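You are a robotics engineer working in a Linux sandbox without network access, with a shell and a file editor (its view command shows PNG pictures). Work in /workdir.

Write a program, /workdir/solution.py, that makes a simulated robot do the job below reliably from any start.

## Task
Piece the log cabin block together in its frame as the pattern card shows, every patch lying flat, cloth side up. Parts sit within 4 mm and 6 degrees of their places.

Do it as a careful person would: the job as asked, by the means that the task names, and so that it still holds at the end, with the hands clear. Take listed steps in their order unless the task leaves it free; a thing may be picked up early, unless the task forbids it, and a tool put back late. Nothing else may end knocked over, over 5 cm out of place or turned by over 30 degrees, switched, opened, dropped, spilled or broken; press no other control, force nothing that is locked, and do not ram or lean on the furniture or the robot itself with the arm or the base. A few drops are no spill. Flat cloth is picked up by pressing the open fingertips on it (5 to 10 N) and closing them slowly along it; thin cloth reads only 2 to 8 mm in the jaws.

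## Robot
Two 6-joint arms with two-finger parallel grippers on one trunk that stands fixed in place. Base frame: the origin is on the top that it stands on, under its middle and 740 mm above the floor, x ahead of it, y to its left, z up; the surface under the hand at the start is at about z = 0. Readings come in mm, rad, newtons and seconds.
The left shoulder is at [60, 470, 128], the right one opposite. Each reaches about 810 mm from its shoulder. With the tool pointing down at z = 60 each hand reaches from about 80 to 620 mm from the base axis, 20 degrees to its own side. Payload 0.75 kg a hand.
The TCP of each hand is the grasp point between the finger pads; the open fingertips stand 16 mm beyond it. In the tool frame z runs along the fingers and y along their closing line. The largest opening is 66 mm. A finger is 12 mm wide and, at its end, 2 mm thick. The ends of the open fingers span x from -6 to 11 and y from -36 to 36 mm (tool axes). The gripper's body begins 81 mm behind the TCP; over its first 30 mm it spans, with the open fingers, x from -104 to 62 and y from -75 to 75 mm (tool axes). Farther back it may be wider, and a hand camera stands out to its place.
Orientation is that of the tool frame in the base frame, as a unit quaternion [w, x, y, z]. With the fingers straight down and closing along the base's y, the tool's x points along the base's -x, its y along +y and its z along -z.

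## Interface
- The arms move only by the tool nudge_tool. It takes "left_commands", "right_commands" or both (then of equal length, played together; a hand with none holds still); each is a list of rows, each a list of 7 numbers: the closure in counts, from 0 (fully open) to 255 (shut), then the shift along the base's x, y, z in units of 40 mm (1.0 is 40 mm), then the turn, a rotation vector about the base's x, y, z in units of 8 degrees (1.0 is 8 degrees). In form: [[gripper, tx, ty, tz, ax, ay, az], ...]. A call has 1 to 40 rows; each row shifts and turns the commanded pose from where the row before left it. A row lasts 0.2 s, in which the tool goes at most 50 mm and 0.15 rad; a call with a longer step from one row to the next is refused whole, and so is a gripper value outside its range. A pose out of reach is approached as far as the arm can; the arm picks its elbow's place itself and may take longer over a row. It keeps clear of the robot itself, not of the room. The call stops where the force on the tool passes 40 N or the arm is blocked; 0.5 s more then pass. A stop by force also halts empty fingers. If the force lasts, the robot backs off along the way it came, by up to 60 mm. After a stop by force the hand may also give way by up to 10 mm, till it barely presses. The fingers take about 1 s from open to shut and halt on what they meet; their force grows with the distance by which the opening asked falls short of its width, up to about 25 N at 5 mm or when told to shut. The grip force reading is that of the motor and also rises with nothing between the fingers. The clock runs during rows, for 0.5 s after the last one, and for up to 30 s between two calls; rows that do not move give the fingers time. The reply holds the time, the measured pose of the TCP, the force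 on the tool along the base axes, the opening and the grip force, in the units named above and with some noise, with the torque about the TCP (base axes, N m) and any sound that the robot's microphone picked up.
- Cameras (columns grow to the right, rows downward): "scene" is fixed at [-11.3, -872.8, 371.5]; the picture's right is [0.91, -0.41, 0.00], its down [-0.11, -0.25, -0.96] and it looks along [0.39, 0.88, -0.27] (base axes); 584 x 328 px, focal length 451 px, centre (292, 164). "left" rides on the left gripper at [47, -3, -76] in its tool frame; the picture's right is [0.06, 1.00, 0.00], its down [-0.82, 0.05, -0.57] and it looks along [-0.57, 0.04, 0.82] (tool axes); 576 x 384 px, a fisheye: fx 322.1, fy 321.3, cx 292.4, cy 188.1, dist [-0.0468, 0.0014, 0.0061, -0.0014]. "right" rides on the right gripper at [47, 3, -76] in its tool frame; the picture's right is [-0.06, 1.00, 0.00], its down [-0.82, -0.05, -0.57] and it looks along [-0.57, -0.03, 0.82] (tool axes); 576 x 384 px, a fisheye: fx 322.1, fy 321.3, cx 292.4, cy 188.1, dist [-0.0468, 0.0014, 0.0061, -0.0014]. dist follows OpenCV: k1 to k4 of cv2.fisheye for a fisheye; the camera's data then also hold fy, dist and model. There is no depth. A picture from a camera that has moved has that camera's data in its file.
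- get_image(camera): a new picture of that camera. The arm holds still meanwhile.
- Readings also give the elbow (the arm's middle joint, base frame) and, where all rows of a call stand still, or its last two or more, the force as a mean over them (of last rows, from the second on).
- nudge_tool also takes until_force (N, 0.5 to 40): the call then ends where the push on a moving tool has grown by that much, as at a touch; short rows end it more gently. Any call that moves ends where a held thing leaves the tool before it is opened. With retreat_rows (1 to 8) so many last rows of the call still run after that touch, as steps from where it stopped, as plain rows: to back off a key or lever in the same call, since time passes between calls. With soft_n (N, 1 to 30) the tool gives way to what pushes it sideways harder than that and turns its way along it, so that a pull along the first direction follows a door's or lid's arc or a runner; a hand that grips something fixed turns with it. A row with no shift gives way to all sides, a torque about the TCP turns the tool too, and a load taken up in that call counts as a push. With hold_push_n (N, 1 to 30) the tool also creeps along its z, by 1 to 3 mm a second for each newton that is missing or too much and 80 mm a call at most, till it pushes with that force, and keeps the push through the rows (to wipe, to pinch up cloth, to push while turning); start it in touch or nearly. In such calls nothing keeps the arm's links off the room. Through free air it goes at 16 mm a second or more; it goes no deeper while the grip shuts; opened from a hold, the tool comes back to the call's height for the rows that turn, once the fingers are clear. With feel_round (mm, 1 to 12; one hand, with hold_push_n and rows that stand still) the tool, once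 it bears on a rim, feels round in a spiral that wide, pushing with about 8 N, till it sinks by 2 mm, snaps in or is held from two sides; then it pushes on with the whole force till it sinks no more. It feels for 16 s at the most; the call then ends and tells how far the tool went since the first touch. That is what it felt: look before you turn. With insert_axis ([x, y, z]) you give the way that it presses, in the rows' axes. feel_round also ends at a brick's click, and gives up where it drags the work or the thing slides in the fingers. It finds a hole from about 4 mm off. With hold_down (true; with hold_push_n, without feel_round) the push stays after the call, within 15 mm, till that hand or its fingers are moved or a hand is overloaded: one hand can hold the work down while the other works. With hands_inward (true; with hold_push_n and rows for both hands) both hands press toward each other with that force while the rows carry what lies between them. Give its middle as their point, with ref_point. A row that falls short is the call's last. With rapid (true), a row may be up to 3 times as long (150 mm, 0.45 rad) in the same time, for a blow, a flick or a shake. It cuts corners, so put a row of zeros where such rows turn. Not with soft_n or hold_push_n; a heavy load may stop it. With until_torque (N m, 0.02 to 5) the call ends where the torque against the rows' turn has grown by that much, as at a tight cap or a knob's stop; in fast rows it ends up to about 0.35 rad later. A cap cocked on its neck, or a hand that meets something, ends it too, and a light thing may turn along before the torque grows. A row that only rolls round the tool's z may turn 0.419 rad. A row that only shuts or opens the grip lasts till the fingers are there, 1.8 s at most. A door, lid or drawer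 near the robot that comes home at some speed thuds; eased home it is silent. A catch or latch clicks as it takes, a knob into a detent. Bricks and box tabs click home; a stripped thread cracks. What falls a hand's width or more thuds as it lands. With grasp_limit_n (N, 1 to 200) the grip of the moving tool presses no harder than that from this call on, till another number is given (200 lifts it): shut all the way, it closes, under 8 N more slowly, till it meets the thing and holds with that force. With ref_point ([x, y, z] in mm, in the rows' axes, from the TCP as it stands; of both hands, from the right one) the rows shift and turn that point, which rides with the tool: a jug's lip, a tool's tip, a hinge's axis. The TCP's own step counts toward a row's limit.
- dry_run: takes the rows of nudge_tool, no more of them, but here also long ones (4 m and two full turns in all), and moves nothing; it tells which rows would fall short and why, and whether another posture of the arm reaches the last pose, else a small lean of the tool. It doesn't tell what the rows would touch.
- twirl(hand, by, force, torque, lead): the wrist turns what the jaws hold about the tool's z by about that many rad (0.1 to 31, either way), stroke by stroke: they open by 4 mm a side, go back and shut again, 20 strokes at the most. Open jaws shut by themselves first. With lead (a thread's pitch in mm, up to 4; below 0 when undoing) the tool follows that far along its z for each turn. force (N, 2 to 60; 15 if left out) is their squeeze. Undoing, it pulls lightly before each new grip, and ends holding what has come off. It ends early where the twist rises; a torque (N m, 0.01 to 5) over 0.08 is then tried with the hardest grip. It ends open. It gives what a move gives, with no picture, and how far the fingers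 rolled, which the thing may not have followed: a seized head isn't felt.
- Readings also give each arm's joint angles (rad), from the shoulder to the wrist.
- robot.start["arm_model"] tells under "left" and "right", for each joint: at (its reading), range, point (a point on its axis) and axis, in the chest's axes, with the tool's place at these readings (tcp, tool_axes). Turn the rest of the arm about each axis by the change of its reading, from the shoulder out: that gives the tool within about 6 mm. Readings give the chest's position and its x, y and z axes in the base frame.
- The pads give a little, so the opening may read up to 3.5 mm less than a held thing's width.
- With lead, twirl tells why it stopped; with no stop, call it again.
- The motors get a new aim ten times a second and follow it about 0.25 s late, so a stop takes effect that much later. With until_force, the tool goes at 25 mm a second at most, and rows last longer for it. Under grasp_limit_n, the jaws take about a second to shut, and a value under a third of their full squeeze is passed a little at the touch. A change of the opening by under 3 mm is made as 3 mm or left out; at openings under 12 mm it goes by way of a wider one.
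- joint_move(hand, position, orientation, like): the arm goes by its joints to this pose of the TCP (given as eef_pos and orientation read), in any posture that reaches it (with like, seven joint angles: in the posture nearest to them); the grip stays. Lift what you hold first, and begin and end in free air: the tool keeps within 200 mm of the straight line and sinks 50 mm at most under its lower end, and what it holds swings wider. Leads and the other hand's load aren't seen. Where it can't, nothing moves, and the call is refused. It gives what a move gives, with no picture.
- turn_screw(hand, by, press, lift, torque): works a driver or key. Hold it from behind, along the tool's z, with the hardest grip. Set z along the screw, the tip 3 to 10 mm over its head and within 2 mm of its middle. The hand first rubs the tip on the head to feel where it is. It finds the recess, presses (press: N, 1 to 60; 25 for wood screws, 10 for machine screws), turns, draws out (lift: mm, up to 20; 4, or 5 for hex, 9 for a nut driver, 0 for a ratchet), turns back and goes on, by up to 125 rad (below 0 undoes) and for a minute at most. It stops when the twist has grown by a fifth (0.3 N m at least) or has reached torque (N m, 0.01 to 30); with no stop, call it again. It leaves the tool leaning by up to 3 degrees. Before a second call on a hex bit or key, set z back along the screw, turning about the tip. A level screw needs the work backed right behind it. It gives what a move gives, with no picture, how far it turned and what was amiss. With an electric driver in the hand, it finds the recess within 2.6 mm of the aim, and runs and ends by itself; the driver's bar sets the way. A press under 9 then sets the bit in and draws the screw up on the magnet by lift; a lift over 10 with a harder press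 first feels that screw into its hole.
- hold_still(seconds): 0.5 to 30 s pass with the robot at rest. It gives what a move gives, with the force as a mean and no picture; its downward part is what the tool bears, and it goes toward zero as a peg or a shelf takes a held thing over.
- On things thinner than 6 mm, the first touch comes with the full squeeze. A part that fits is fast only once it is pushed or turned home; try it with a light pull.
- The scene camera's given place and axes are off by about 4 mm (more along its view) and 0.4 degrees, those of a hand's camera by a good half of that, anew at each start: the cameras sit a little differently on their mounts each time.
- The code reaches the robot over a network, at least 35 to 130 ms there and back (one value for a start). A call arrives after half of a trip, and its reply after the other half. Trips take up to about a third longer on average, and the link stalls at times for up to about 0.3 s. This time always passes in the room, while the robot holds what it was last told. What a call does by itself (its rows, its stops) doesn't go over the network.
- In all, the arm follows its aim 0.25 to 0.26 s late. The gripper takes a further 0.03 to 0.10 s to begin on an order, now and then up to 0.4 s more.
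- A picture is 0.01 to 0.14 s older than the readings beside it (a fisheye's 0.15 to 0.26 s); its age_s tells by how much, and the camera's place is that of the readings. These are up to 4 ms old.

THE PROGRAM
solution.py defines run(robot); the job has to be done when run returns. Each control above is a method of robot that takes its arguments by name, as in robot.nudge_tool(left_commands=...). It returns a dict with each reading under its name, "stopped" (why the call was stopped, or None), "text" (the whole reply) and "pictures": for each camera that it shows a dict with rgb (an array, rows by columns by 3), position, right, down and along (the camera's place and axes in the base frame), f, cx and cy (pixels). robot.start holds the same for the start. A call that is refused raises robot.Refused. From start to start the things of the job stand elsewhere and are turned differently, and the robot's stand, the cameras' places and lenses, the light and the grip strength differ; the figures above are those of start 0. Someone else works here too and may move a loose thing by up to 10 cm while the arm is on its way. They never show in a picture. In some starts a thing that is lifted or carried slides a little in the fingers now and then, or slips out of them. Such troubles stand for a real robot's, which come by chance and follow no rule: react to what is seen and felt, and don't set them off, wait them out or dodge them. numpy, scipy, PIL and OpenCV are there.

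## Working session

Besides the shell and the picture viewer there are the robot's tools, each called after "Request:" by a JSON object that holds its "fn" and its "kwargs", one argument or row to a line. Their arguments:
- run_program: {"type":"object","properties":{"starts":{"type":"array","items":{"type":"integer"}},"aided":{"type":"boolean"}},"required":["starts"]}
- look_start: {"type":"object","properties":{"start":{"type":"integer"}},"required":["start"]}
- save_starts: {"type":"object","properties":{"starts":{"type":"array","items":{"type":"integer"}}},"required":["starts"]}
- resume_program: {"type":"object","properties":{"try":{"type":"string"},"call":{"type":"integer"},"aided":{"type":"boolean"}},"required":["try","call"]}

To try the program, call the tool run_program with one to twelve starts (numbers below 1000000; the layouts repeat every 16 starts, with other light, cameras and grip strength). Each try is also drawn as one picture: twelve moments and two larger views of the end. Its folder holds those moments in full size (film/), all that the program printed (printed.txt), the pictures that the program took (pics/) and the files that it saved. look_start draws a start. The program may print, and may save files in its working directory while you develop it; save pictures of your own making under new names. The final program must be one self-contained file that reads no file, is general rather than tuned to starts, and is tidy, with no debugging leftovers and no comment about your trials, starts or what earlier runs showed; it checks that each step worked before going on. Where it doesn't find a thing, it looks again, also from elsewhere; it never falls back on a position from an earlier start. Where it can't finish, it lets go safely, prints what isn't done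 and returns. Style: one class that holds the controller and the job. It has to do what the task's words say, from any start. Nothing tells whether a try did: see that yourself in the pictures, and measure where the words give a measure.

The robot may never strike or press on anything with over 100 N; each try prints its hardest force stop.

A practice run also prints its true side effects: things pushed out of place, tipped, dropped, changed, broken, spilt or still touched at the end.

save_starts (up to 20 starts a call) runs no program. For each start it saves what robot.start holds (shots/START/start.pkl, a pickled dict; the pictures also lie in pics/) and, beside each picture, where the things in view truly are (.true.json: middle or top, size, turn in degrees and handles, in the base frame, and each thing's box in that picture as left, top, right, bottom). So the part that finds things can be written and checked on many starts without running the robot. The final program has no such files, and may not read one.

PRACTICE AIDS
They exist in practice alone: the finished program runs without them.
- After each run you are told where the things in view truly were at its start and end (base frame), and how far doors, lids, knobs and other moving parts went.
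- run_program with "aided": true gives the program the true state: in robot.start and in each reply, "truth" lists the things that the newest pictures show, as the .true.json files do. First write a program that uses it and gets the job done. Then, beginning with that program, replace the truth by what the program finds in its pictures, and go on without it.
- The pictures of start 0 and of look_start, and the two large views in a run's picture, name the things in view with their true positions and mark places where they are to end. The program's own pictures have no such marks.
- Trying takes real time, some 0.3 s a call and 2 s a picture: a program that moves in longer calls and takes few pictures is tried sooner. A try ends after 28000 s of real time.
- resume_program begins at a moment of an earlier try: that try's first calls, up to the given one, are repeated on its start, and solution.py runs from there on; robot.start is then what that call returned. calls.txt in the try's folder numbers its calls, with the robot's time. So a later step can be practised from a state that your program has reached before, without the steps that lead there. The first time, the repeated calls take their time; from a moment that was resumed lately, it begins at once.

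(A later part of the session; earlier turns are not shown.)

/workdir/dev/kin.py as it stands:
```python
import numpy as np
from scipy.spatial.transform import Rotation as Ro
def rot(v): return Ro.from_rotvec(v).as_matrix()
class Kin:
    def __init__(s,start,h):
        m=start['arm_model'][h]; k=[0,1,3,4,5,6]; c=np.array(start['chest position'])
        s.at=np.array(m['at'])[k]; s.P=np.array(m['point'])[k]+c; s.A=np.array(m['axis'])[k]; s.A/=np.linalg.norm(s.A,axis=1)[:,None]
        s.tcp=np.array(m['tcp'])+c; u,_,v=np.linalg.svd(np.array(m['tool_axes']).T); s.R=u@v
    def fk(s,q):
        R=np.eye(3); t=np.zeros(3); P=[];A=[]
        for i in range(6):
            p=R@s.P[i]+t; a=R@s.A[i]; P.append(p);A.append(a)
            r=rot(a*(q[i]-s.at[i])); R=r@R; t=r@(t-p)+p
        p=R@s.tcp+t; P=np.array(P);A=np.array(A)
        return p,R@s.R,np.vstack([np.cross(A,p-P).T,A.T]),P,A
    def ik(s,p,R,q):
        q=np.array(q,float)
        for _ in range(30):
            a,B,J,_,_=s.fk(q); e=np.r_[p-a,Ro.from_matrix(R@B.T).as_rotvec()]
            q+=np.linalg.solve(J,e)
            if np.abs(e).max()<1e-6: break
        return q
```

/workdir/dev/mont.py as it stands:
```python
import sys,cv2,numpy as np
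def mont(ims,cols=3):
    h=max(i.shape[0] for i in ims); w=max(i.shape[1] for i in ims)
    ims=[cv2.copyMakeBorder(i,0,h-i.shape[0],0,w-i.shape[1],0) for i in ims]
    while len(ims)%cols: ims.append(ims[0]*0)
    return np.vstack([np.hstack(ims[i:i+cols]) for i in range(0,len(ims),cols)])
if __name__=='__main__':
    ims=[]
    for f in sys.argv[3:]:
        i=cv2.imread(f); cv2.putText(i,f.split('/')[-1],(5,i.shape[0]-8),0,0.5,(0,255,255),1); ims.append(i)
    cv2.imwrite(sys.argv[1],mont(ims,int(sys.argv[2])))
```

View /workdir/pics/a.png

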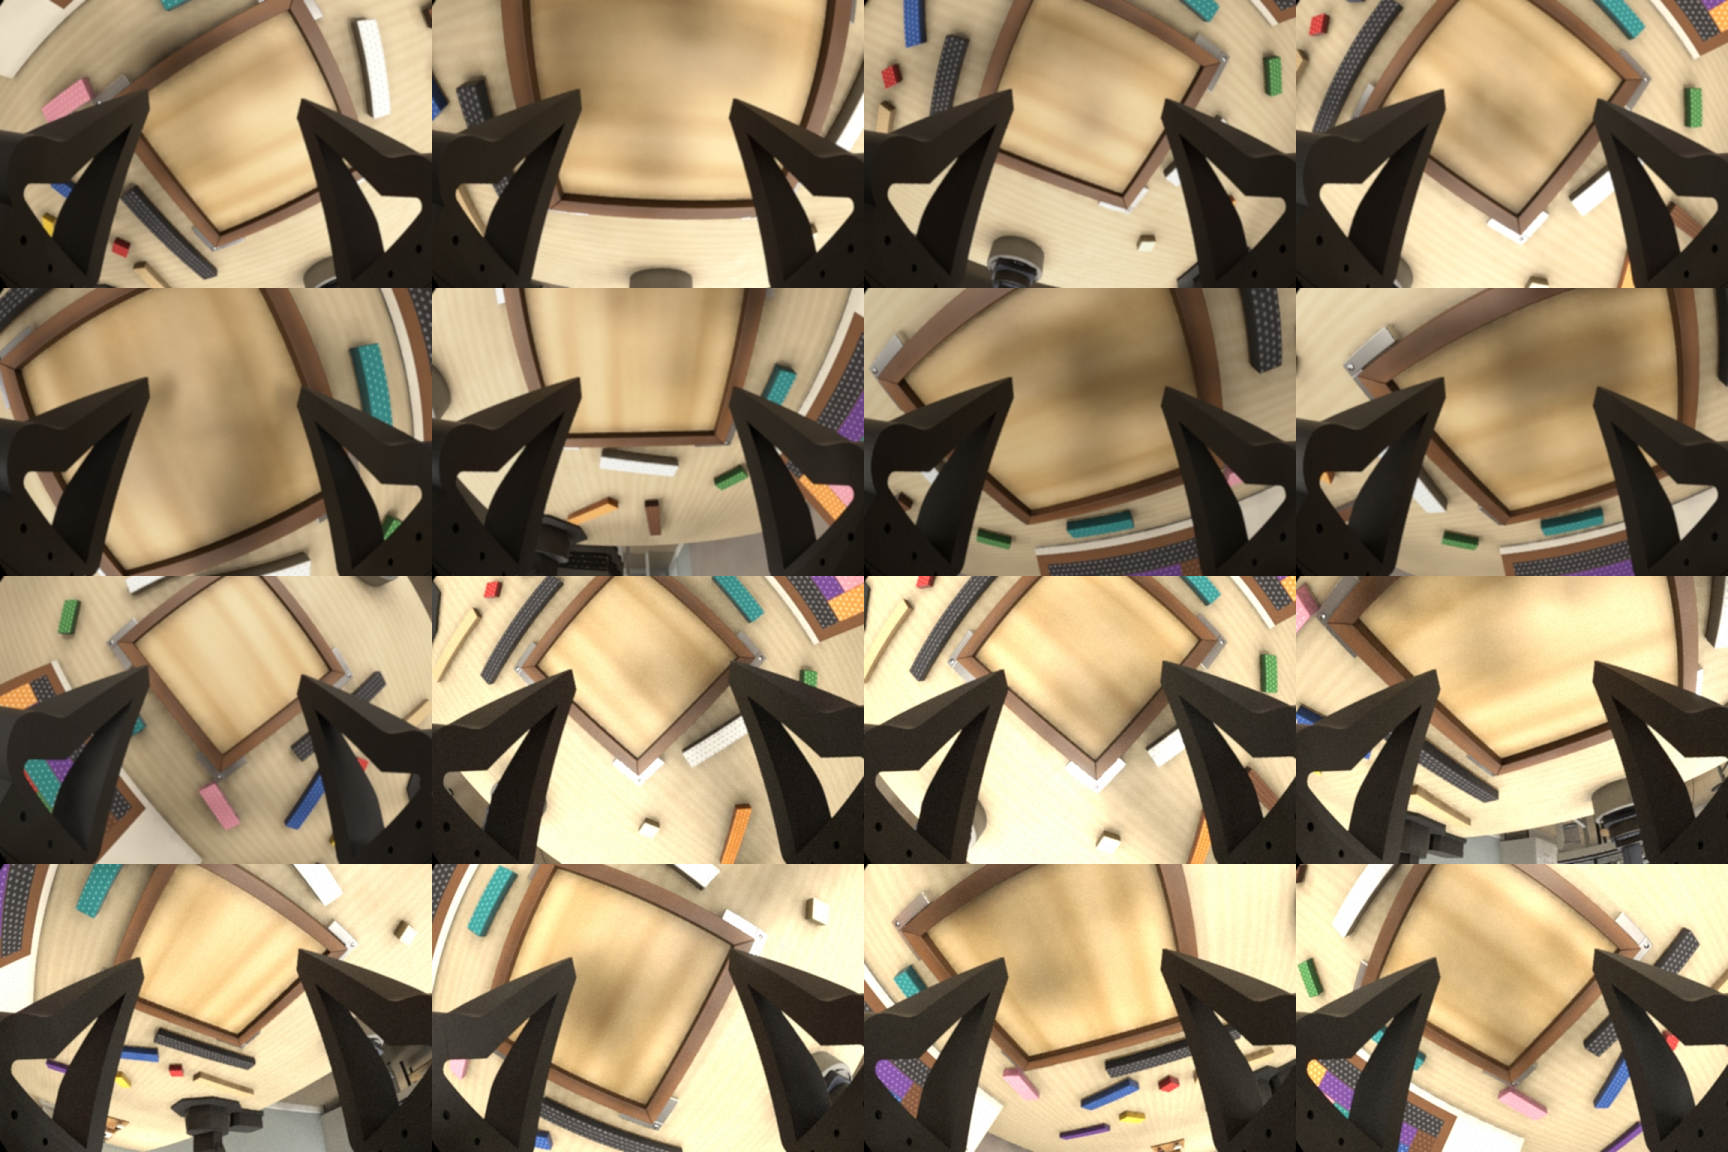

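```bash
cd /workdir && ls -la . dev runs && cat dev/c2.py && cat dev/v0.py
```

```text
.:
total 40
drwxr-xr-x  7 agent agent 4096 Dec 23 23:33 .
drwxr-xr-x 22 root  root  4096 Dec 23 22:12 ..
drwxr-xr-x  2 agent agent 4096 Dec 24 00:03 dev
drwxr-xr-x  2 agent agent 4096 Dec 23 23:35 pics
drwxr-xr-x 11 agent agent 4096 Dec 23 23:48 runs
drwxr-xr-x 18 agent agent 4096 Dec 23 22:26 shots
-rw-r--r--  1 agent agent 6143 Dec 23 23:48 solution.py
drwxr-xr-x  3 agent agent 4096 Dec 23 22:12 start0
-rw-r--r--  1 agent agent  693 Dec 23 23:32 tab.py

dev:
total 76
drwxr-xr-x 2 agent agent 4096 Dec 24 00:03 .
drwxr-xr-x 7 agent agent 4096 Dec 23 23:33 ..
-rw-r--r-- 1 agent agent 4889 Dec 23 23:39 c2.py
-rw-r--r-- 1 agent agent 1869 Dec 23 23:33 common.py
-rw-r--r-- 1 agent agent 1250 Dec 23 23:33 e1.py
-rw-r--r-- 1 agent agent 1284 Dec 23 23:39 e2.py
-rw-r--r-- 1 agent agent 1563 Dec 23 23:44 e3.py
-rw-r--r-- 1 agent agent 1254 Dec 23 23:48 e4.py
-rw-r--r-- 1 agent agent 1042 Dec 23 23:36 kin.py
-rw-r--r-- 1 agent agent  548 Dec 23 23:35 mont.py
-rw-r--r-- 1 agent agent 1089 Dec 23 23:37 t1.py
-rw-r--r-- 1 agent agent 4788 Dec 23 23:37 t2.pkl
-rw-r--r-- 1 agent agent 4034 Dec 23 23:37 t2.py
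-rw-r--r-- 1 agent agent 1199 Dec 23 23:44 t3.py
-rw-r--r-- 1 agent agent  415 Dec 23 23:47 t4.py
-rw-r--r-- 1 agent agent  894 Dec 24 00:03 t5.py
-rw-r--r-- 1 agent agent 1051 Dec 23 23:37 v0.py

runs:
total 44
drwxr-xr-x 11 agent agent 4096 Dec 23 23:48 .
drwxr-xr-x  7 agent agent 4096 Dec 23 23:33 ..
drwxr-xr-x  3 agent agent 4096 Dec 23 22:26 002_start1
drwxr-xr-x  4 agent agent 4096 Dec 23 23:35 003_start0
drwxr-xr-x  4 agent agent 4096 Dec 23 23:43 004_start0
drwxr-xr-x  4 agent agent 4096 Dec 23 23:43 004_start1
drwxr-xr-x  4 agent agent 4096 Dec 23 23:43 004_start5
drwxr-xr-x  4 agent agent 4096 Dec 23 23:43 004_start9
drwxr-xr-x  4 agent agent 4096 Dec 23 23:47 005_start0
drwxr-xr-x  4 agent agent 4096 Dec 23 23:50 006_start0
drwxr-xr-x  4 agent agent 4096 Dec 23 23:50 006_start3
import numpy as np, pickle, time
from scipy.spatial.transform import Rotation as Ro
np.set_printoptions(suppress=True,linewidth=200,precision=1)
DOWN=np.diag([-1.,1.,-1.]); KK=[0,1,3,4,5,6]
def rot(v): return Ro.from_rotvec(v).as_matrix()
def log(R): return Ro.from_matrix(R).as_rotvec()
def tool(yaw,lean=0): return rot([0,0,np.radians(yaw)])@rot([0,-np.radians(lean),0])@DOWN
class Kin:
    def __init__(s,start,h):
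        m=start['arm_model'][h]; k=KK; c=np.array(start['chest position']); s.h=h; s.sg=1 if h=='right' else -1
        s.at=np.array(m['at'])[k]; s.P=np.array(m['point'])[k]+c; s.A=np.array(m['axis'])[k]; s.A/=np.linalg.norm(s.A,axis=1)[:,None]
        s.tcp=np.array(m['tcp'])+c; u,_,v=np.linalg.svd(np.array(m['tool_axes']).T); s.R=u@v; s.rng=np.array(m['range'])[k]
    def fk(s,q):
        R=np.eye(3); t=np.zeros(3); P=[];A=[]
        for i in range(6):
            p=R@s.P[i]+t; a=R@s.A[i]; P.append(p);A.append(a)
            r=rot(a*(q[i]-s.at[i])); R=r@R; t=r@(t-p)+p
        p=R@s.tcp+t; P=np.array(P);A=np.array(A)
        return p,R@s.R,np.vstack([np.cross(A,p-P).T,A.T]),P,A
    def aik(s,p,R):
        w=p-199.7*R[:,2]-s.P[1]; a=np.arctan2(w[1],w[0]); r=np.hypot(w[0],w[1]); d=np.hypot(r,w[2])
        if d>600 or d<130: return None
        L1,L2=305.9,300.; up=np.arctan2(r,w[2])-np.arccos((L1*L1+d*d-L2*L2)/(2*L1*d)); e=np.pi-np.arccos((L1*L1+L2*L2-d*d)/(2*L1*L2))
        F=rot([0,0,a])@rot([0,up+e,0]); M=F.T@R
        q5=np.arccos(M[2,2]); q4=np.arctan2(M[1,2],M[0,2]); q6=np.arctan2(M[2,1],-M[2,0])
        q=np.array([s.sg*a,up-0.19595,e+0.19595,s.sg*q4,q5,s.sg*q6])
        if (q<s.rng[:,0]+0.08).any() or (q>s.rng[:,1]-0.08).any(): return None
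        return q
    def ik(s,p,R,q):
        q=np.array(q,float)
        for _ in range(30):
            a,B,J,_,_=s.fk(q); e=np.r_[p-a,log(R@B.T)]
            q+=np.linalg.solve(J,e)
            if np.abs(e).max()<1e-5: break
        return q
H=np.array([4,15,7,4,5,4])*1e-3
class X:
    def __init__(s,robot):
        s.r=robot; s.last=robot.start; s.log=[('start',None,robot.start)]
        s.K={h:Kin(robot.start,h) for h in('left','right')}; s.grip={'left':0,'right':0}
        s.cmd={h:(s.pose(h)[0],DOWN) for h in s.K}; s.qc={h:s.K[h].ik(*s.cmd[h],s.q(h)) for h in s.K}
        s.lag={h:np.array([H,-H])+s.q(h)-s.qc[h] for h in s.K}   # row 0: moving down, row 1: moving up
    def pose(s,h):
        q=s.last[h+'_orientation']
        return np.array(s.last[h+'_eef_pos'],float),Ro.from_quat([q[1],q[2],q[3],q[0]]).as_matrix()
    def q(s,h):
        q=np.array(s.last[h+'_joint angles'])[KK]; p,R=s.pose(h); a,B,J,_,_=s.K[h].fk(q); W=np.array([10,10,10,1200,1200,1200.])
        return q+np.linalg.lstsq(np.vstack([J*W[:,None],np.eye(6)*2500]),np.r_[np.r_[p-a,log(R@B.T)]*W,np.zeros(6)],rcond=None)[0]
    def play(s,h,qs,still=1,**kw):
        rows=[]; p0,R0=s.cmd[h]
        for q in qs:
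            p,R=s.K[h].fk(q)[:2]; w=log(R@R0.T); n=int(max(1,np.ceil(np.linalg.norm(p-p0)/48),np.ceil(np.linalg.norm(w)/0.147)))
            rows+=[[s.grip[h],*((p-p0)/n/40).tolist(),*(np.degrees(w)/n/8).tolist()]]*n; p0,R0=p,R
        rows+=[[s.grip[h],0,0,0,0,0,0]]*still
        for i in range(0,len(rows),40): s.last=s.r.nudge_tool(**{h+'_commands':rows[i:i+40]},**kw)
        s.cmd[h]=(p0,R0); s.qc[h]=qs[-1].copy()
        s.log.append(('move',dict(h=h,qc=s.qc[h].copy(),q=s.q(h),grip=s.grip[h]),{k:v for k,v in s.last.items() if k!='pictures'}))
        if s.last['stopped']: print('STOP',s.last['stopped'])
    def go(s,h,qd,far=True,tol=1e-3,still=1,step=40,**kw):
        q0=s.q(h); d=qd-q0; up=(d>0).astype(int); lag=s.lag[h]; j=np.arange(6); mv=np.abs(d)>tol
        qc=np.where(mv,qd-lag[up,j],s.qc[h]); qa=np.where(mv,q0-lag[up,j],s.qc[h])
        p0,R0=s.K[h].fk(q0)[:2]; p,R=s.K[h].fk(qd)[:2]
        n=int(np.ceil(max(np.linalg.norm(p-p0)/step,np.abs(d).max()/0.125,np.linalg.norm(log(R@R0.T))/0.125)))
        t=np.r_[np.arange(1,n)/n,1-0.35/n,1-0.1/n,1] if far else np.arange(1,n+2)/(n+1)
        s.play(h,[qa+(qc-qa)*k for k in t],still,**kw)
        q=s.q(h); m=q-q0; seen=q-s.qc[h]
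        for k in j:
            if mv[k] and m[k]*np.sign(d[k])>0.7e-3:
                if far: lag[:,k]+=seen[k]-lag[up[k],k]
                else: lag[up[k],k]=seen[k]
            elif mv[k]: lag[up[k],k]=seen[k]-np.sign(d[k])*1e-3
            lag[0,k]=max(lag[0,k],seen[k]); lag[1,k]=min(lag[1,k],seen[k])
        a,B=s.K[h].fk(q)[:2]
        print(h[0],'far' if far else '   ','t %.1f'%s.last['t'],'d',d*1e3,'e',(q-qd)*1e3,'lag',seen*1e3,'xyz',a-p)
    def pic(s,h,tag=''):
        r=s.r.get_image(camera=h); s.log.append(('pic',dict(h=h,tag=tag,q=s.q(h),qc=s.qc[h].copy(),last={k:v for k,v in s.last.items() if k!='pictures'}),r)); return r
    def save(s): pickle.dump(s.log,open('log.pkl','wb'))
BODY=np.array([(x,y,z) for x in(-104,62) for y in(-75,75) for z in(-81,-160)]+[(0,0,16)],float)
import numpy as np, cv2, pickle
from scipy.spatial.transform import Rotation as Ro
from scipy.optimize import least_squares
from kin import *
np.set_printoptions(suppress=True,linewidth=200,precision=2)
def proj(pic,Pc):
    r=np.hypot(Pc[...,0],Pc[...,1])+1e-9; th=np.arctan2(r,Pc[...,2]); k=pic['dist']; t2=th*th
    d=th*(1+t2*(k[0]+t2*(k[1]+t2*(k[2]+t2*k[3]))))/r
    return np.stack([pic['cx']+pic['f']*Pc[...,0]*d,pic['cy']+pic['fy']*Pc[...,1]*d],-1)
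def unproj(pic,uv):
    uv=np.array(uv,float); x=(uv[...,0]-pic['cx'])/pic['f']; y=(uv[...,1]-pic['cy'])/pic['fy']; d=np.hypot(x,y)+1e-12; th=d.copy(); k=pic['dist']
    for _ in range(10):
        t2=th*th; th=d/(1+t2*(k[0]+t2*(k[1]+t2*(k[2]+t2*k[3]))))
    return np.stack([x/d*np.sin(th),y/d*np.sin(th),np.cos(th)],-1)
def campose(pic):
    u,_,v=np.linalg.svd(np.array([pic['right'],pic['down'],pic['along']]).T); return np.array(pic['position'],float),u@v
def toolpose(r,h):
    q=r[h+'_orientation']; return np.array(r[h+'_eef_pos'],float),Ro.from_quat([q[1],q[2],q[3],q[0]]).as_matrix()
```

```bash
cd /workdir && cat dev/t2.py && cat dev/e2.py && cat tab.py && cat shots/0/pics/000_left.true.json | head -50 && cat shots/0/pics/000_left.json
```

```text
from v0 import *
from mont import mont
from scipy.ndimage import map_coordinates, gaussian_filter1d
L=pickle.load(open('../runs/003_start0/log.pkl','rb'))
P=[(a,r['pictures']['left']) for k,a,r in L if k=='pic']
tm=np.array([47.33,-2.94,-76.62]); 
FING=np.array([(8.5,0,17),(22,-25,-35),(29,-21,-48),(28,-27,-52),(20,-32,-56),(0,-70,-60),(-40,-70,-70),(-40,0,-70),(-18,0,-50),(-1.5,0,17)],float)
def fmask(pic,a):
    c,C=campose(pic); p,R=toolpose(a['last'],'left'); w=a['last']['left_width']
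    m=np.zeros((384,576),np.uint8)
    for s in(1,-1):
        F=(FING-[0,w/2,0])*[1,s,1]; F=np.concatenate([np.linspace(F[i],F[(i+1)%len(F)],8) for i in range(len(F))])
        cv2.fillPoly(m,[proj(pic,(F@R.T+p-c)@C).round().astype(np.int32)],1)
    return cv2.dilate(m,np.ones((15,15),np.uint8))>0
# points: side k, s along, kind -> (half, z)
def pts(k,s,half,z):
    n=np.stack([np.cos(k*np.pi/2),np.sin(k*np.pi/2),0*k],-1); t=np.stack([-n[:,1],n[:,0],0*k],-1)
    return np.array([360,5,0])+n*half[:,None]+t*s[:,None]+np.array([0,0,1])*z[:,None],n,t
def model(c,D):
    ho,hi,zt,zf=D; K=[];S=[];T=[]
    for k in range(4):
        n=np.array([np.cos(k*np.pi/2),np.sin(k*np.pi/2)]); d=(c[:2]-[360,5])@n
        for s in np.arange(-92,93,3.):
            K+= [k,k]; S+=[s,s*0.7 if d>ho else s]; T+=[1 if d<hi else 0, 3 if d>ho else 2]
            if d<hi-30: K+=[k];S+=[s];T+=[4]
    return np.array(K),np.array(S),np.array(T)
def X(K,S,T,D):
    ho,hi,zt,zf=D
    return pts(K,S,np.array([hi,hi,ho,ho,hi])[T],np.array([zt,zf,zt,0,zt])[T])
D=np.array([117,100,18,4.]); poses=[campose(p) for a,p in P]; 
for it,rng in enumerate([30,30,15,8,4,3,3,3]):
    obs=[]
    for (a,pic),(c,C) in zip(P,poses):
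        K,S,T=model(c,D); 
        if rng>4: K,S,T=K[T<4],S[T<4],T[T<4]
        x,n,t=X(K,S,T,D); u=proj(pic,(x-c)@C); tt=proj(pic,(x+t-c)@C)-u; nn=proj(pic,(x+n-c)@C)-u
        N=np.stack([-tt[:,1],tt[:,0]],-1); N/=np.linalg.norm(N,axis=1)[:,None]; N*=np.sign((N*nn).sum(1))[:,None]
        o=np.arange(-rng-3,rng+3.1,0.5); U=u[:,None]+N[:,None]*o[None,:,None]
        g=cv2.GaussianBlur(pic['rgb'][...,1].astype(float),(0,0),0.7)
        pr=map_coordinates(g,[U[...,1],U[...,0]],order=1,mode='nearest'); m=map_coordinates(fmask(pic,a).astype(float),[U[...,1],U[...,0]],order=0,cval=1)>0
        d=gaussian_filter1d(pr,1.5,order=1,axis=1)*np.array([-1,-1,1,1,1])[T][:,None]; d[m]=0; d[:,:6]=0; d[:,-6:]=0
        j=d.argmax(1).clip(1,len(o)-2); i=np.arange(len(j)); ok=(d[i,j]>np.where(T==4,1.5,4))&(d[i,j-1]>0)&(d[i,j+1]>0)
        off=o[j]+0.25*(d[i,j-1]-d[i,j+1])/(d[i,j-1]+d[i,j+1]-2*d[i,j]-1e-9)
        obs.append((K[ok],S[ok],T[ok],(u+N*off[:,None])[ok],N[ok]))
    def res(v,i,D,b=0):
        c,C=poses[i]; c=c+v[:3]; C=rot(v[3:]/200)@C; K,S,T,u,N=obs[i]; c0,C0=campose(P[i][1])
        return np.r_[((proj(P[i][1],(X(K,S,T,D)[0]-c)@C)-u)*N).sum(1),(c-c0)/15,Ro.from_matrix(C@C0.T).as_rotvec()/0.1]
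    if it<5: V=[least_squares(res,np.zeros(6),args=(i,D),loss='cauchy',f_scale=max(0.5,rng/8)).x for i in range(len(P))]
    else:
        s=least_squares(lambda v:np.concatenate([res(v[i*6:i*6+6],i,np.r_[117,v[-3:]]) for i in range(len(P))]),np.r_[np.zeros(6*len(P)),D[1:]],loss='cauchy',f_scale=0.5)
        V=s.x[:-3].reshape(-1,6); D[1:]=s.x[-3:]; print(D,np.median(np.abs(s.fun)))
    poses=[(c+v[:3],rot(v[3:]/200)@C) for (c,C),v in zip(poses,V)]
ims=[];out=[]
for i,((a,pic),(c,C)) in enumerate(zip(P,poses)):
    c0,C0=campose(pic); p,R=toolpose(a['last'],'left'); dR=C@C0.T; pt=c+dR@(p-c0)
    print(i,len(obs[i][0]),'cam',c-c0,'tcp',pt-p,'rot',np.degrees(Ro.from_matrix(dR).as_rotvec()),'tool',np.degrees(R.T@Ro.from_matrix(dR).as_rotvec()),np.median(np.abs(res(np.zeros(6),i,D))).round(2))
    out.append((a['last']['left_joint angles'],c0,C0,c,C))
    im=pic['rgb'][...,::-1].copy(); im[fmask(pic,a),2]=120
    for u in proj(pic,(X(*obs[i][:3],D)[0]-c)@C): cv2.circle(im,tuple(u.round().astype(int).tolist()),0,(0,255,0))
    ims.append(im)
cv2.imwrite('../pics/a.png',mont(ims)); pickle.dump(out,open('t2.pkl','wb'))
def run(robot):
    x=X(robot); rs=np.random.RandomState(1)
    F=np.array([t['centre'] for t in robot.start['truth'] if t['name']=='block frame'][0])
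    def park(h):
        sg=-x.K[h].sg; p=x.pose(h)[0]; x.go(h,x.K[h].aik(np.array([280,sg*430,300.]),tool(-sg*20)))
    try:
        park('right'); park('left')
        for h in('left','right'):
            K=x.K[h]; Q=[]
            while len(Q)<20:
                R=tool(rs.uniform(-180,180),rs.uniform(-30,15)); ray=R@np.array([-0.45,0,0.89]); cam=F+np.r_[rs.uniform(-40,40,2),0]-ray*rs.uniform(150,330)
                p=cam-R@[47,0,-76]; q=K.aik(p,R); B=BODY@R.T+p
                if q is None or p[2]<60 or B[:,0].max()>505+0.4*B[:,2].min() or B[:,0].min()<90: continue
                Q.append(q)
            Q.sort(key=lambda q:q[5])
            for i,q in enumerate(Q):
                p0=x.pose(h)[0]; p,R=K.fk(q)[:2]
                x.go(h,q)
                if i%5==0:
                    x.go(h,q,far=False); x.go(h,q,far=False); x.pic(h,'a')
                    q2=K.ik(p+np.r_[rs.uniform(-4,4,2),0],R,q); x.go(h,q2,far=False); x.go(h,q2,far=False); x.pic(h,'b')
                    q2=K.ik(K.fk(q2)[0]-[0,0,12],R,q); x.go(h,q2,far=False,step=6)
                x.pic(h,'c')
            park(h)
    finally: x.save()
import json,pickle,glob
import numpy as np
for s in range(16):
    T={}
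    for c in ['scene','left','right']:
        for t in json.load(open(f'shots/{s}/pics/000_{c}.true.json'))['things']:
            T[t['name']]=t
    st=pickle.load(open(f'shots/{s}/start.pkl','rb'))
    print('==',s,st['left_eef_pos'],st['right_eef_pos'],st['pictures']['scene']['position'],st['pictures']['scene']['f'],st['pictures']['left']['f'],st['chest position'])
    print('  '+'; '.join(f"{n.split()[0]} {int(t['size'][0])}x{int(t['size'][1])}x{int(t['size'][2])} ({t['centre'][0]:.0f},{t['centre'][1]:.0f},{t['centre'][2]:.0f}) {t['yaw']:.0f}"+(f" tilt{t['tilt']}" if t['tilt'] else '') for n,t in T.items()))
{"time_s": 0.0, "things": [{"name": "red patch square", "centre": [516.0, -73.0, 9.0], "size": [27.0, 27.0, 18.0], "yaw": -160.0, "tilt": 0, "foot_top_z": [0.0, 18.0]}, {"name": "cream patch square", "centre": [390.0, -148.0, 9.0], "size": [27.0, 27.0, 18.0], "yaw": 84.0, "tilt": 0, "foot_top_z": [0.0, 18.0], "box": [65, 70, 102, 109]}, {"name": "yellow patch strip", "centre": [220.0, 389.0, 9.0], "size": [55.0, 27.0, 18.0], "yaw": 78.0, "tilt": 0, "foot_top_z": [0.0, 18.0], "box": [546, -26, 599, 36]}, {"name": "green patch strip", "centre": [499.0, -381.0, 9.0], "size": [55.0, 27.0, 18.0], "yaw": -113.0, "tilt": 0, "foot_top_z": [0.0, 18.0], "box": [-28, 160, -15, 171]}, {"name": "teal patch strip", "centre": [531.0, -273.0, 9.0], "size": [83.0, 27.0, 18.0], "yaw": -98.0, "tilt": 0, "foot_top_z": [0.0, 18.0]}, {"name": "pink patch strip", "centre": [525.0, 365.0, 9.0], "size": [83.0, 27.0, 18.0], "yaw": -39.0, "tilt": 0, "foot_top_z": [0.0, 18.0]}, {"name": "white patch strip", "centre": [439.0, -254.0, 9.0], "size": [111.0, 27.0, 18.0], "yaw": 38.0, "tilt": 0, "foot_top_z": [0.0, 18.0], "box": [-10, 81, 69, 170]}, {"name": "blue patch strip", "centre": [372.0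, 520.0, 9.0], "size": [111.0, 27.0, 18.0], "yaw": -153.0, "tilt": 0, "foot_top_z": [0.0, 18.0], "box": [570, 85, 609, 164]}, {"name": "purple patch strip", "centre": [531.0, 208.0, 9.0], "size": [139.0, 27.0, 18.0], "yaw": 91.0, "tilt": 0, "foot_top_z": [0.0, 18.0], "box": [346, 196, 454, 225]}, {"name": "orange patch strip", "centre": [256.0, -180.0, 9.0], "size": [139.0, 27.0, 18.0], "yaw": -30.0, "tilt": 0, "foot_top_z": [0.0, 18.0], "box": [4, -115, 111, 50]}, {"name": "beige patch strip", "centre": [363.0, 319.0, 9.0], "size": [167.0, 27.0, 18.0], "yaw": -30.0, "tilt": 0, "foot_top_z": [0.0, 18.0], "box": [449, 13, 575, 162]}, {"name": "brown patch strip", "centre": [269.0, -359.0, 9.0], "size": [167.0, 27.0, 18.0], "yaw": 177.0, "tilt": 0, "foot_top_z": [0.0, 18.0], "box": [-45, 24, -12, 88]}, {"name": "black patch strip", "centre": [261.0, 176.0, 9.0], "size": [195.0, 27.0, 18.0], "yaw": 2.0, "tilt": 0, "foot_top_z": [0.0, 18.0], "box": [363, -134, 523, 88]}, {"name": "block frame", "centre": [360.0, 5.0, 9.0], "size": [234.0, 234.0, 18.0], "yaw": -90.0, "tilt": 0, "foot_top_z": [0.0, 18.0], "box": [54, -86, 409, 177]}, {"name": "pattern card", "centre": [676.0, 16.0, 133.0], "size": [420.0, 193.0, 265.0], "yaw": -90.0, "tilt": 0, "foot_top_z": [0.0, 265.0], "box": [60, 222, 443, 431]}]}{"position": [302.8, 39.5, 285.9], "right": [-0.0498, 0.9987, 0.0138], "down": [0.8221, 0.0332, 0.5684], "along": [0.5672, 0.0397, -0.8226], "f": 322.1, "cx": 292.4, "cy": 188.1, "fy": 321.3, "dist": [-0.0468, 0.0014, 0.0061, -0.0014], "model": "fisheye", "age_s": 0.171}
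```

```bash
cd /workdir && python3 tab.py | cut -c1-900; ls runs/004_start0/pics | head -5; ls runs/004_start0/pics | wc -l
```

```text
== 0 [349.3, 43.2, 209.0] [308.7, -282.5, 312.5] [ -11.3 -872.8  371.5] 450.6 322.1 [0.1, -0.0, 128.1]
  red 27x27x18 (516,-73,9) -160; cream 27x27x18 (390,-148,9) 84; yellow 55x27x18 (220,389,9) 78; green 55x27x18 (499,-381,9) -113; teal 83x27x18 (531,-273,9) -98; pink 83x27x18 (525,365,9) -39; white 111x27x18 (439,-254,9) 38; blue 111x27x18 (372,520,9) -153; purple 139x27x18 (531,208,9) 91; orange 139x27x18 (256,-180,9) -30; beige 167x27x18 (363,319,9) -30; brown 167x27x18 (269,-359,9) 177; black 195x27x18 (261,176,9) 2; block 234x234x18 (360,5,9) -90; pattern 420x193x265 (676,16,133) -90
== 1 [288.1, -12.2, 209.5] [264.9, -371.9, 236.6] [   6.8 -995.3  452.4] 450.6 322.1 [-0.0, 0.0, 128.0]
  red 27x27x18 (397,136,9) -163; cream 27x27x18 (248,-490,9) 178; yellow 55x27x18 (477,89,9) -42; green 55x27x18 (329,-507,9) -2; teal 83x27x18 (449,-271,9) 76; pink 83x27x18 (384,367,9) 5; white 111x27x18 (298,-247,9) -3; blue 111x27x18 (240,196,9) 133; purple 139x27x18 (213,335,9) -29; orange 139x27x18 (511,-489,9) -105; beige 167x27x18 (430,248,9) -14; brown 167x27x18 (276,-348,9) -14; black 195x27x18 (261,63,9) -3; block 234x234x18 (360,-95,9) -90; pattern 420x193x265 (675,-101,133) -94
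== 2 [334.1, 110.3, 209.5] [370.6, -191.1, 210.7] [ -60.3 1590.6  801.2] 450.6 322.1 [-0.0, 0.0, 128.0]
  red 27x27x18 (386,418,9) 39; cream 27x27x18 (299,-179,9) 119; yellow 55x27x18 (591,325,9) 85; green 55x27x18 (517,-371,9) 89; teal 83x27x18 (460,-395,9) 95; pink 83x27x18 (423,282,9) 155; white 111x27x18 (140,-99,9) -81; blue 111x27x18 (217,229,9) 12; purple 139x27x18 (263,397,9) -137; orange 139x27x18 (276,-322,9) -103; beige 167x27x18 (231,299,9) -4; brown 167x27x18 (429,-260,9) 170; black 195x27x18 (394,197,9) 1; block 234x234x18 (360,5,9) -90; pattern 420x193x265 (687,-35,133) -96
== 3 [347.6, 59.3, 208.7] [370.5, -281.8, 260.5] [ -84.2 -863.6  502.7] 450.6 322.1 [-0.2, 0.0, 128.1]
  red 27x27x18 (494,200,9) 127; cream 27x27x18 (520,-125,9) -100; yellow 55x27x18 (474,410,9) -58; green 55x27x18 (616,-313,9) -59; teal 83x27x18 (516,-241,9) 92; pink 83x27x18 (158,53,9) 84; white 111x27x18 (114,-55,9) -164; blue 111x27x18 (150,286,9) 99; purple 139x27x18 (313,432,9) -93; orange 139x27x18 (334,-378,9) 177; beige 167x27x18 (438,281,9) 12; brown 167x27x18 (396,-254,9) -66; black 195x27x18 (338,191,9) 2; block 234x234x18 (360,5,9) -90; pattern 420x193x265 (655,-23,133) -92
== 4 [324.2, 140.0, 282.0] [313.0, -163.5, 257.4] [ 145.4 -862.5  436.9] 392.8 322.1 [0.0, 0.1, 128.1]
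  red 27x27x18 (269,434,9) 37; cream 27x27x18 (467,-151,9) -58; yellow 55x27x18 (549,300,9) -172; green 55x27x18 (520,-265,9) -102; teal 83x27x18 (369,-218,9) 9; pink 83x27x18 (412,345,9) 80; white 111x27x18 (248,-190,9) -19; blue 111x27x18 (316,311,9) 113; purple 139x27x18 (437,494,9) 63; orange 139x27x18 (209,-348,9) 122; beige 167x27x18 (206,302,9) 64; brown 167x27x18 (182,-34,9) 72; black 195x27x18 (417,201,9) 9; block 234x234x18 (360,5,9) -90; pattern 420x193x265 (657,14,133) -90
== 5 [340.6, 89.8, 209.6] [304.0, -178.9, 265.0] [ -46.4 1627.6  698.1] 450.6 322.1 [0.1, -0.1, 128.0]
  red 27x27x18 (246,269,9) 34; cream 27x27x18 (128,-193,9) -164; yellow 55x27x18 (336,396,9) -52; green 55x27x18 (466,-210,9) -137; teal 83x27x18 (476,-35,9) 83; pink 83x27x18 (463,169,9) 81; white 111x27x18 (312,-157,9) -13; blue 111x27x18 (349,256,9) -155; purple 139x27x18 (471,450,9) 14; orange 139x27x18 (210,-325,9) -139; beige 167x27x18 (117,284,9) 171; brown 167x27x18 (339,-367,9) 95; black 195x27x18 (228,171,9) 1; block 234x234x18 (310,5,9) -90; pattern 420x193x265 (641,29,133) -95
== 6 [350.9, 22.6, 208.2] [309.7, -341.9, 324.9] [ -82.3 1557.1  582.6] 450.6 322.1 [-0.1, 0.0, 128.0]
  red 27x27x18 (203,210,9) 79; cream 27x27x18 (223,-501,9) 148; yellow 55x27x18 (551,283,9) -79; green 55x27x18 (558,-345,9) -168; teal 83x27x18 (384,-400,9) 124; pink 83x27x18 (318,358,9) 62; white 111x27x18 (237,-381,9) 172; blue 111x27x18 (151,296,9) 130; purple 139x27x18 (455,371,9) 17; orange 139x27x18 (309,-260,9) -3; beige 167x27x18 (354,196,9) -177; brown 167x27x18 (407,-311,9) 2; black 195x27x18 (231,93,9) -23; block 234x234x18 (360,-95,9) -90; pattern 420x193x265 (637,-49,133) -102
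== 7 [350.0, 39.2, 208.8] [341.9, -238.7, 257.1] [188.1 934.1 421.3] 393.8 322.1 [0.0, -0.1, 127.8]
  red 27x27x18 (494,160,9) 143; cream 27x27x18 (464,-189,9) 92; yellow 55x27x18 (310,458,9) 78; green 55x27x18 (514,-395,9) -1; teal 83x27x18 (401,-273,9) 163; pink 83x27x18 (287,365,9) -20; white 111x27x18 (253,-185,9) -20; blue 111x27x18 (602,263,9) 6; purple 139x27x18 (444,368,9) -106; orange 139x27x18 (381,-387,9) -48; beige 167x27x18 (297,305,9) 2; brown 167x27x18 (190,-308,9) -162; black 195x27x18 (309,216,9) -25; block 234x234x18 (360,5,9) -90; pattern 420x193x265 (670,-47,133) -98
== 8 [339.2, 93.3, 209.4] [316.8, -155.6, 266.2] [-20.8 929.5 333.6] 450.6 322.1 [-0.0, -0.1, 128.1]
  red 27x27x18 (429,341,9) 21; cream 27x27x18 (461,-146,9) 59; yellow 55x27x18 (403,493,9) 2; green 55x27x18 (437,-363,9) -139; teal 83x27x18 (517,-146,9) -89; pink 83x27x18 (334,406,9) 131; white 111x27x18 (339,-301,9) -1; blue 111x27x18 (190,232,9) -92; purple 139x27x18 (550,401,9) 57; orange 139x27x18 (365,-224,9) -166; beige 167x27x18 (357,271,9) 0; brown 167x27x18 (137,-301,9) 159; black 195x27x18 (343,199,9) 10; block 234x234x18 (360,5,9) -90; pattern 420x193x265 (666,47,133) -85
== 9 [337.2, 102.8, 209.4] [373.0, -186.4, 210.3] [ 217.6 1007.6  356.8] 450.6 322.1 [0.1, -0.0, 128.0]
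  red 27x27x18 (322,357,9) 72; cream 27x27x18 (589,-236,9) 124; yellow 55x27x18 (495,223,9) -15; green 55x27x18 (92,-128,9) 165; teal 83x27x18 (111,-281,9) -112; pink 83x27x18 (460,455,9) -172; white 111x27x18 (168,-112,9) -83; blue 111x27x18 (286,237,9) 8; purple 139x27x18 (211,362,9) 4; orange 139x27x18 (441,-392,9) -44; beige 167x27x18 (395,298,9) -3; brown 167x27x18 (416,-174,9) 160; black 195x27x18 (386,159,9) -2; block 234x234x18 (360,5,9) -90; pattern 420x193x265 (671,86,133) -95
== 10 [350.0, 42.2, 208.8] [341.9, -291.8, 211.7] [  34.8 -862.1  481.1] 450.6 322.1 [-0.3, 0.0, 128.0]
  red 27x27x18 (136,260,9) -38; cream 27x27x18 (396,-290,9) 103; yellow 55x27x18 (248,275,9) 155; green 55x27x18 (325,-409,9) -14; teal 83x27x18 (462,-322,9) 81; pink 83x27x18 (334,494,9) -166; white 111x27x18 (330,-190,9) -4; blue 111x27x18 (412,202,9) 46; purple 139x27x18 (217,400,9) -40; orange 139x27x18 (230,-306,9) 0; beige 167x27x18 (383,328,9) 175; brown 167x27x18 (253,-245,9) 0; black 195x27x18 (199,188,9) 177; block 234x234x18 (310,5,9) -90; pattern 420x193x265 (621,-24,133) -85
== 11 [349.3, 47.9, 209.0] [334.1, -250.4, 246.6] [  71.3 -977.3  349.7] 450.6 322.1 [-0.0, -0.1, 128.0]
  red 27x27x18 (438,290,9) -129; cream 27x27x18 (208,-292,9) 173; yellow 55x27x18 (486,203,9) 82; green 55x27x18 (313,-413,9) -22; teal 83x27x18 (412,-224,9) 27; pink 83x27x18 (516,356,9) -18; white 111x27x18 (264,-244,9) 5; blue 111x27x18 (155,291,9) -173; purple 139x27x18 (224,436,9) 43; orange 139x27x18 (512,-409,9) -102; beige 167x27x18 (199,206,9) 170; brown 167x27x18 (435,-356,9) -98; black 195x27x18 (359,137,9) 4; block 234x234x18 (360,-45,9) -90; pattern 420x193x265 (655,58,133) -88
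== 12 [348.9, 49.7, 209.3] [309.2, -170.5, 288.0] [-153.5 1642.5  640. ] 450.6 322.1 [-0.0, 0.1, 127.9]
  red 27x27x18 (431,233,9) -166; cream 27x27x18 (413,-336,9) 140; yellow 55x27x18 (242,431,9) 153; green 55x27x18 (291,-296,9) -147; teal 83x27x18 (487,-238,9) 26; pink 83x27x18 (197,270,9) -114; white 111x27x18 (210,-342,9) -72; blue 111x27x18 (348,325,9) -84; purple 139x27x18 (391,430,9) -13; orange 139x27x18 (341,-164,9) -166; beige 167x27x18 (614,403,9) -60; brown 167x27x18 (282,-236,9) -3; black 195x27x18 (328,162,9) -6; block 234x234x18 (360,5,9) -90; pattern 420x193x265 (634,59,133) -97
== 13 [374.3, 184.2, 209.9] [329.1, -126.5, 209.4] [-91.6 912.8 417.5] 411.2 322.1 [0.1, -0.0, 127.9]
  red 27x27x18 (494,416,9) 77; cream 27x27x18 (478,-344,9) -155; yellow 55x27x18 (635,364,9) -143; green 55x27x18 (589,-212,9) -90; teal 83x27x18 (484,-221,9) 16; pink 83x27x18 (338,426,9) -17; white 111x27x18 (426,-144,9) 177; blue 111x27x18 (225,471,9) -106; purple 139x27x18 (436,292,9) 44; orange 139x27x18 (284,-323,9) -29; beige 167x27x18 (262,309,9) -145; brown 167x27x18 (155,-150,9) 177; black 195x27x18 (240,172,9) 172; block 234x234x18 (360,5,9) -90; pattern 420x193x265 (612,80,133) -89
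== 14 [328.2, 128.4, 256.3] [313.9, -161.6, 252.5] [-377.5 -682.2  569.8] 450.6 322.1 [-0.2, 0.0, 128.0]
  red 27x27x18 (319,252,9) 90; cream 27x27x18 (414,-275,9) -62; yellow 55x27x18 (405,419,9) -98; green 55x27x18 (418,-195,9) 60; teal 83x27x18 (247,-408,9) -165; pink 83x27x18 (465,179,9) -156; white 111x27x18 (189,22,9) -70; blue 111x27x18 (277,451,9) -155; purple 139x27x18 (481,317,9) -173; orange 139x27x18 (518,-411,9) 177; beige 167x27x18 (196,293,9) -45; brown 167x27x18 (146,-148,9) -30; black 195x27x18 (229,173,9) -2; block 234x234x18 (360,5,9) -90; pattern 420x193x265 (663,18,133) -89
== 15 [342.0, 83.6, 209.4] [340.9, -240.4, 211.1] [171.5 985.9 332.1] 450.6 322.1 [0.0, -0.1, 128.1]
  red 27x27x18 (447,376,9) -75; cream 27x27x18 (534,-354,9) -141; yellow 55x27x18 (534,251,9) -63; green 55x27x18 (475,-355,9) 65; teal 83x27x18 (209,-366,9) -86; pink 83x27x18 (544,373,9) 165; white 111x27x18 (243,-162,9) -17; blue 111x27x18 (158,30,9) -78; purple 139x27x18 (190,420,9) 76; orange 139x27x18 (380,-339,9) 82; beige 167x27x18 (325,284,9) 26; brown 167x27x18 (314,-227,9) -2; black 195x27x18 (261,187,9) -175; block 234x234x18 (360,5,9) -90; pattern 420x193x265 (686,10,133) -92
000_left.json
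000_left.png
000_right.json
000_right.png
000_scene.json
118
```

View /workdir/start0/pics/000_scene.png

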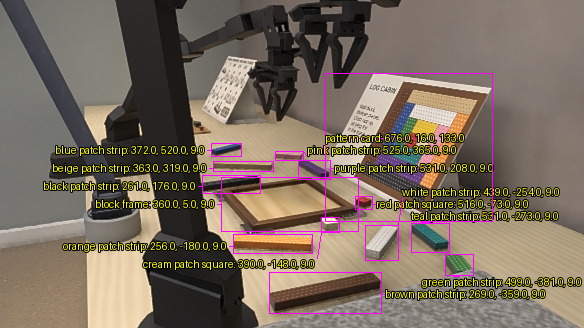

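```bash
cd /workdir && cat dev/mont.py && ls runs/004_start1/pics | sed -n 5,20p && python3 dev/mont.py pics/a.png 3 $(ls runs/004_start1/pics/*.png | sed -n '5p;10p;15p;20p;25p;35p;40p;45p;50p')
```

```text
import sys,cv2,numpy as np
def mont(ims,cols=3):
    h=max(i.shape[0] for i in ims); w=max(i.shape[1] for i in ims)
    ims=[cv2.copyMakeBorder(i,0,h-i.shape[0],0,w-i.shape[1],0) for i in ims]
    while len(ims)%cols: ims.append(ims[0]*0)
    return np.vstack([np.hstack(ims[i:i+cols]) for i in range(0,len(ims),cols)])
if __name__=='__main__':
    ims=[]
    for f in sys.argv[3:]:
        i=cv2.imread(f); cv2.putText(i,f.split('/')[-1],(5,i.shape[0]-8),0,0.5,(0,255,255),1); ims.append(i)
    cv2.imwrite(sys.argv[1],mont(ims,int(sys.argv[2])))
000_scene.json
000_scene.png
009_left.json
009_left.png
013_left.json
013_left.png
015_left.json
015_left.png
017_left.json
017_left.png
020_left.json
020_left.png
022_left.json
022_left.png
025_left.json
025_left.png
```

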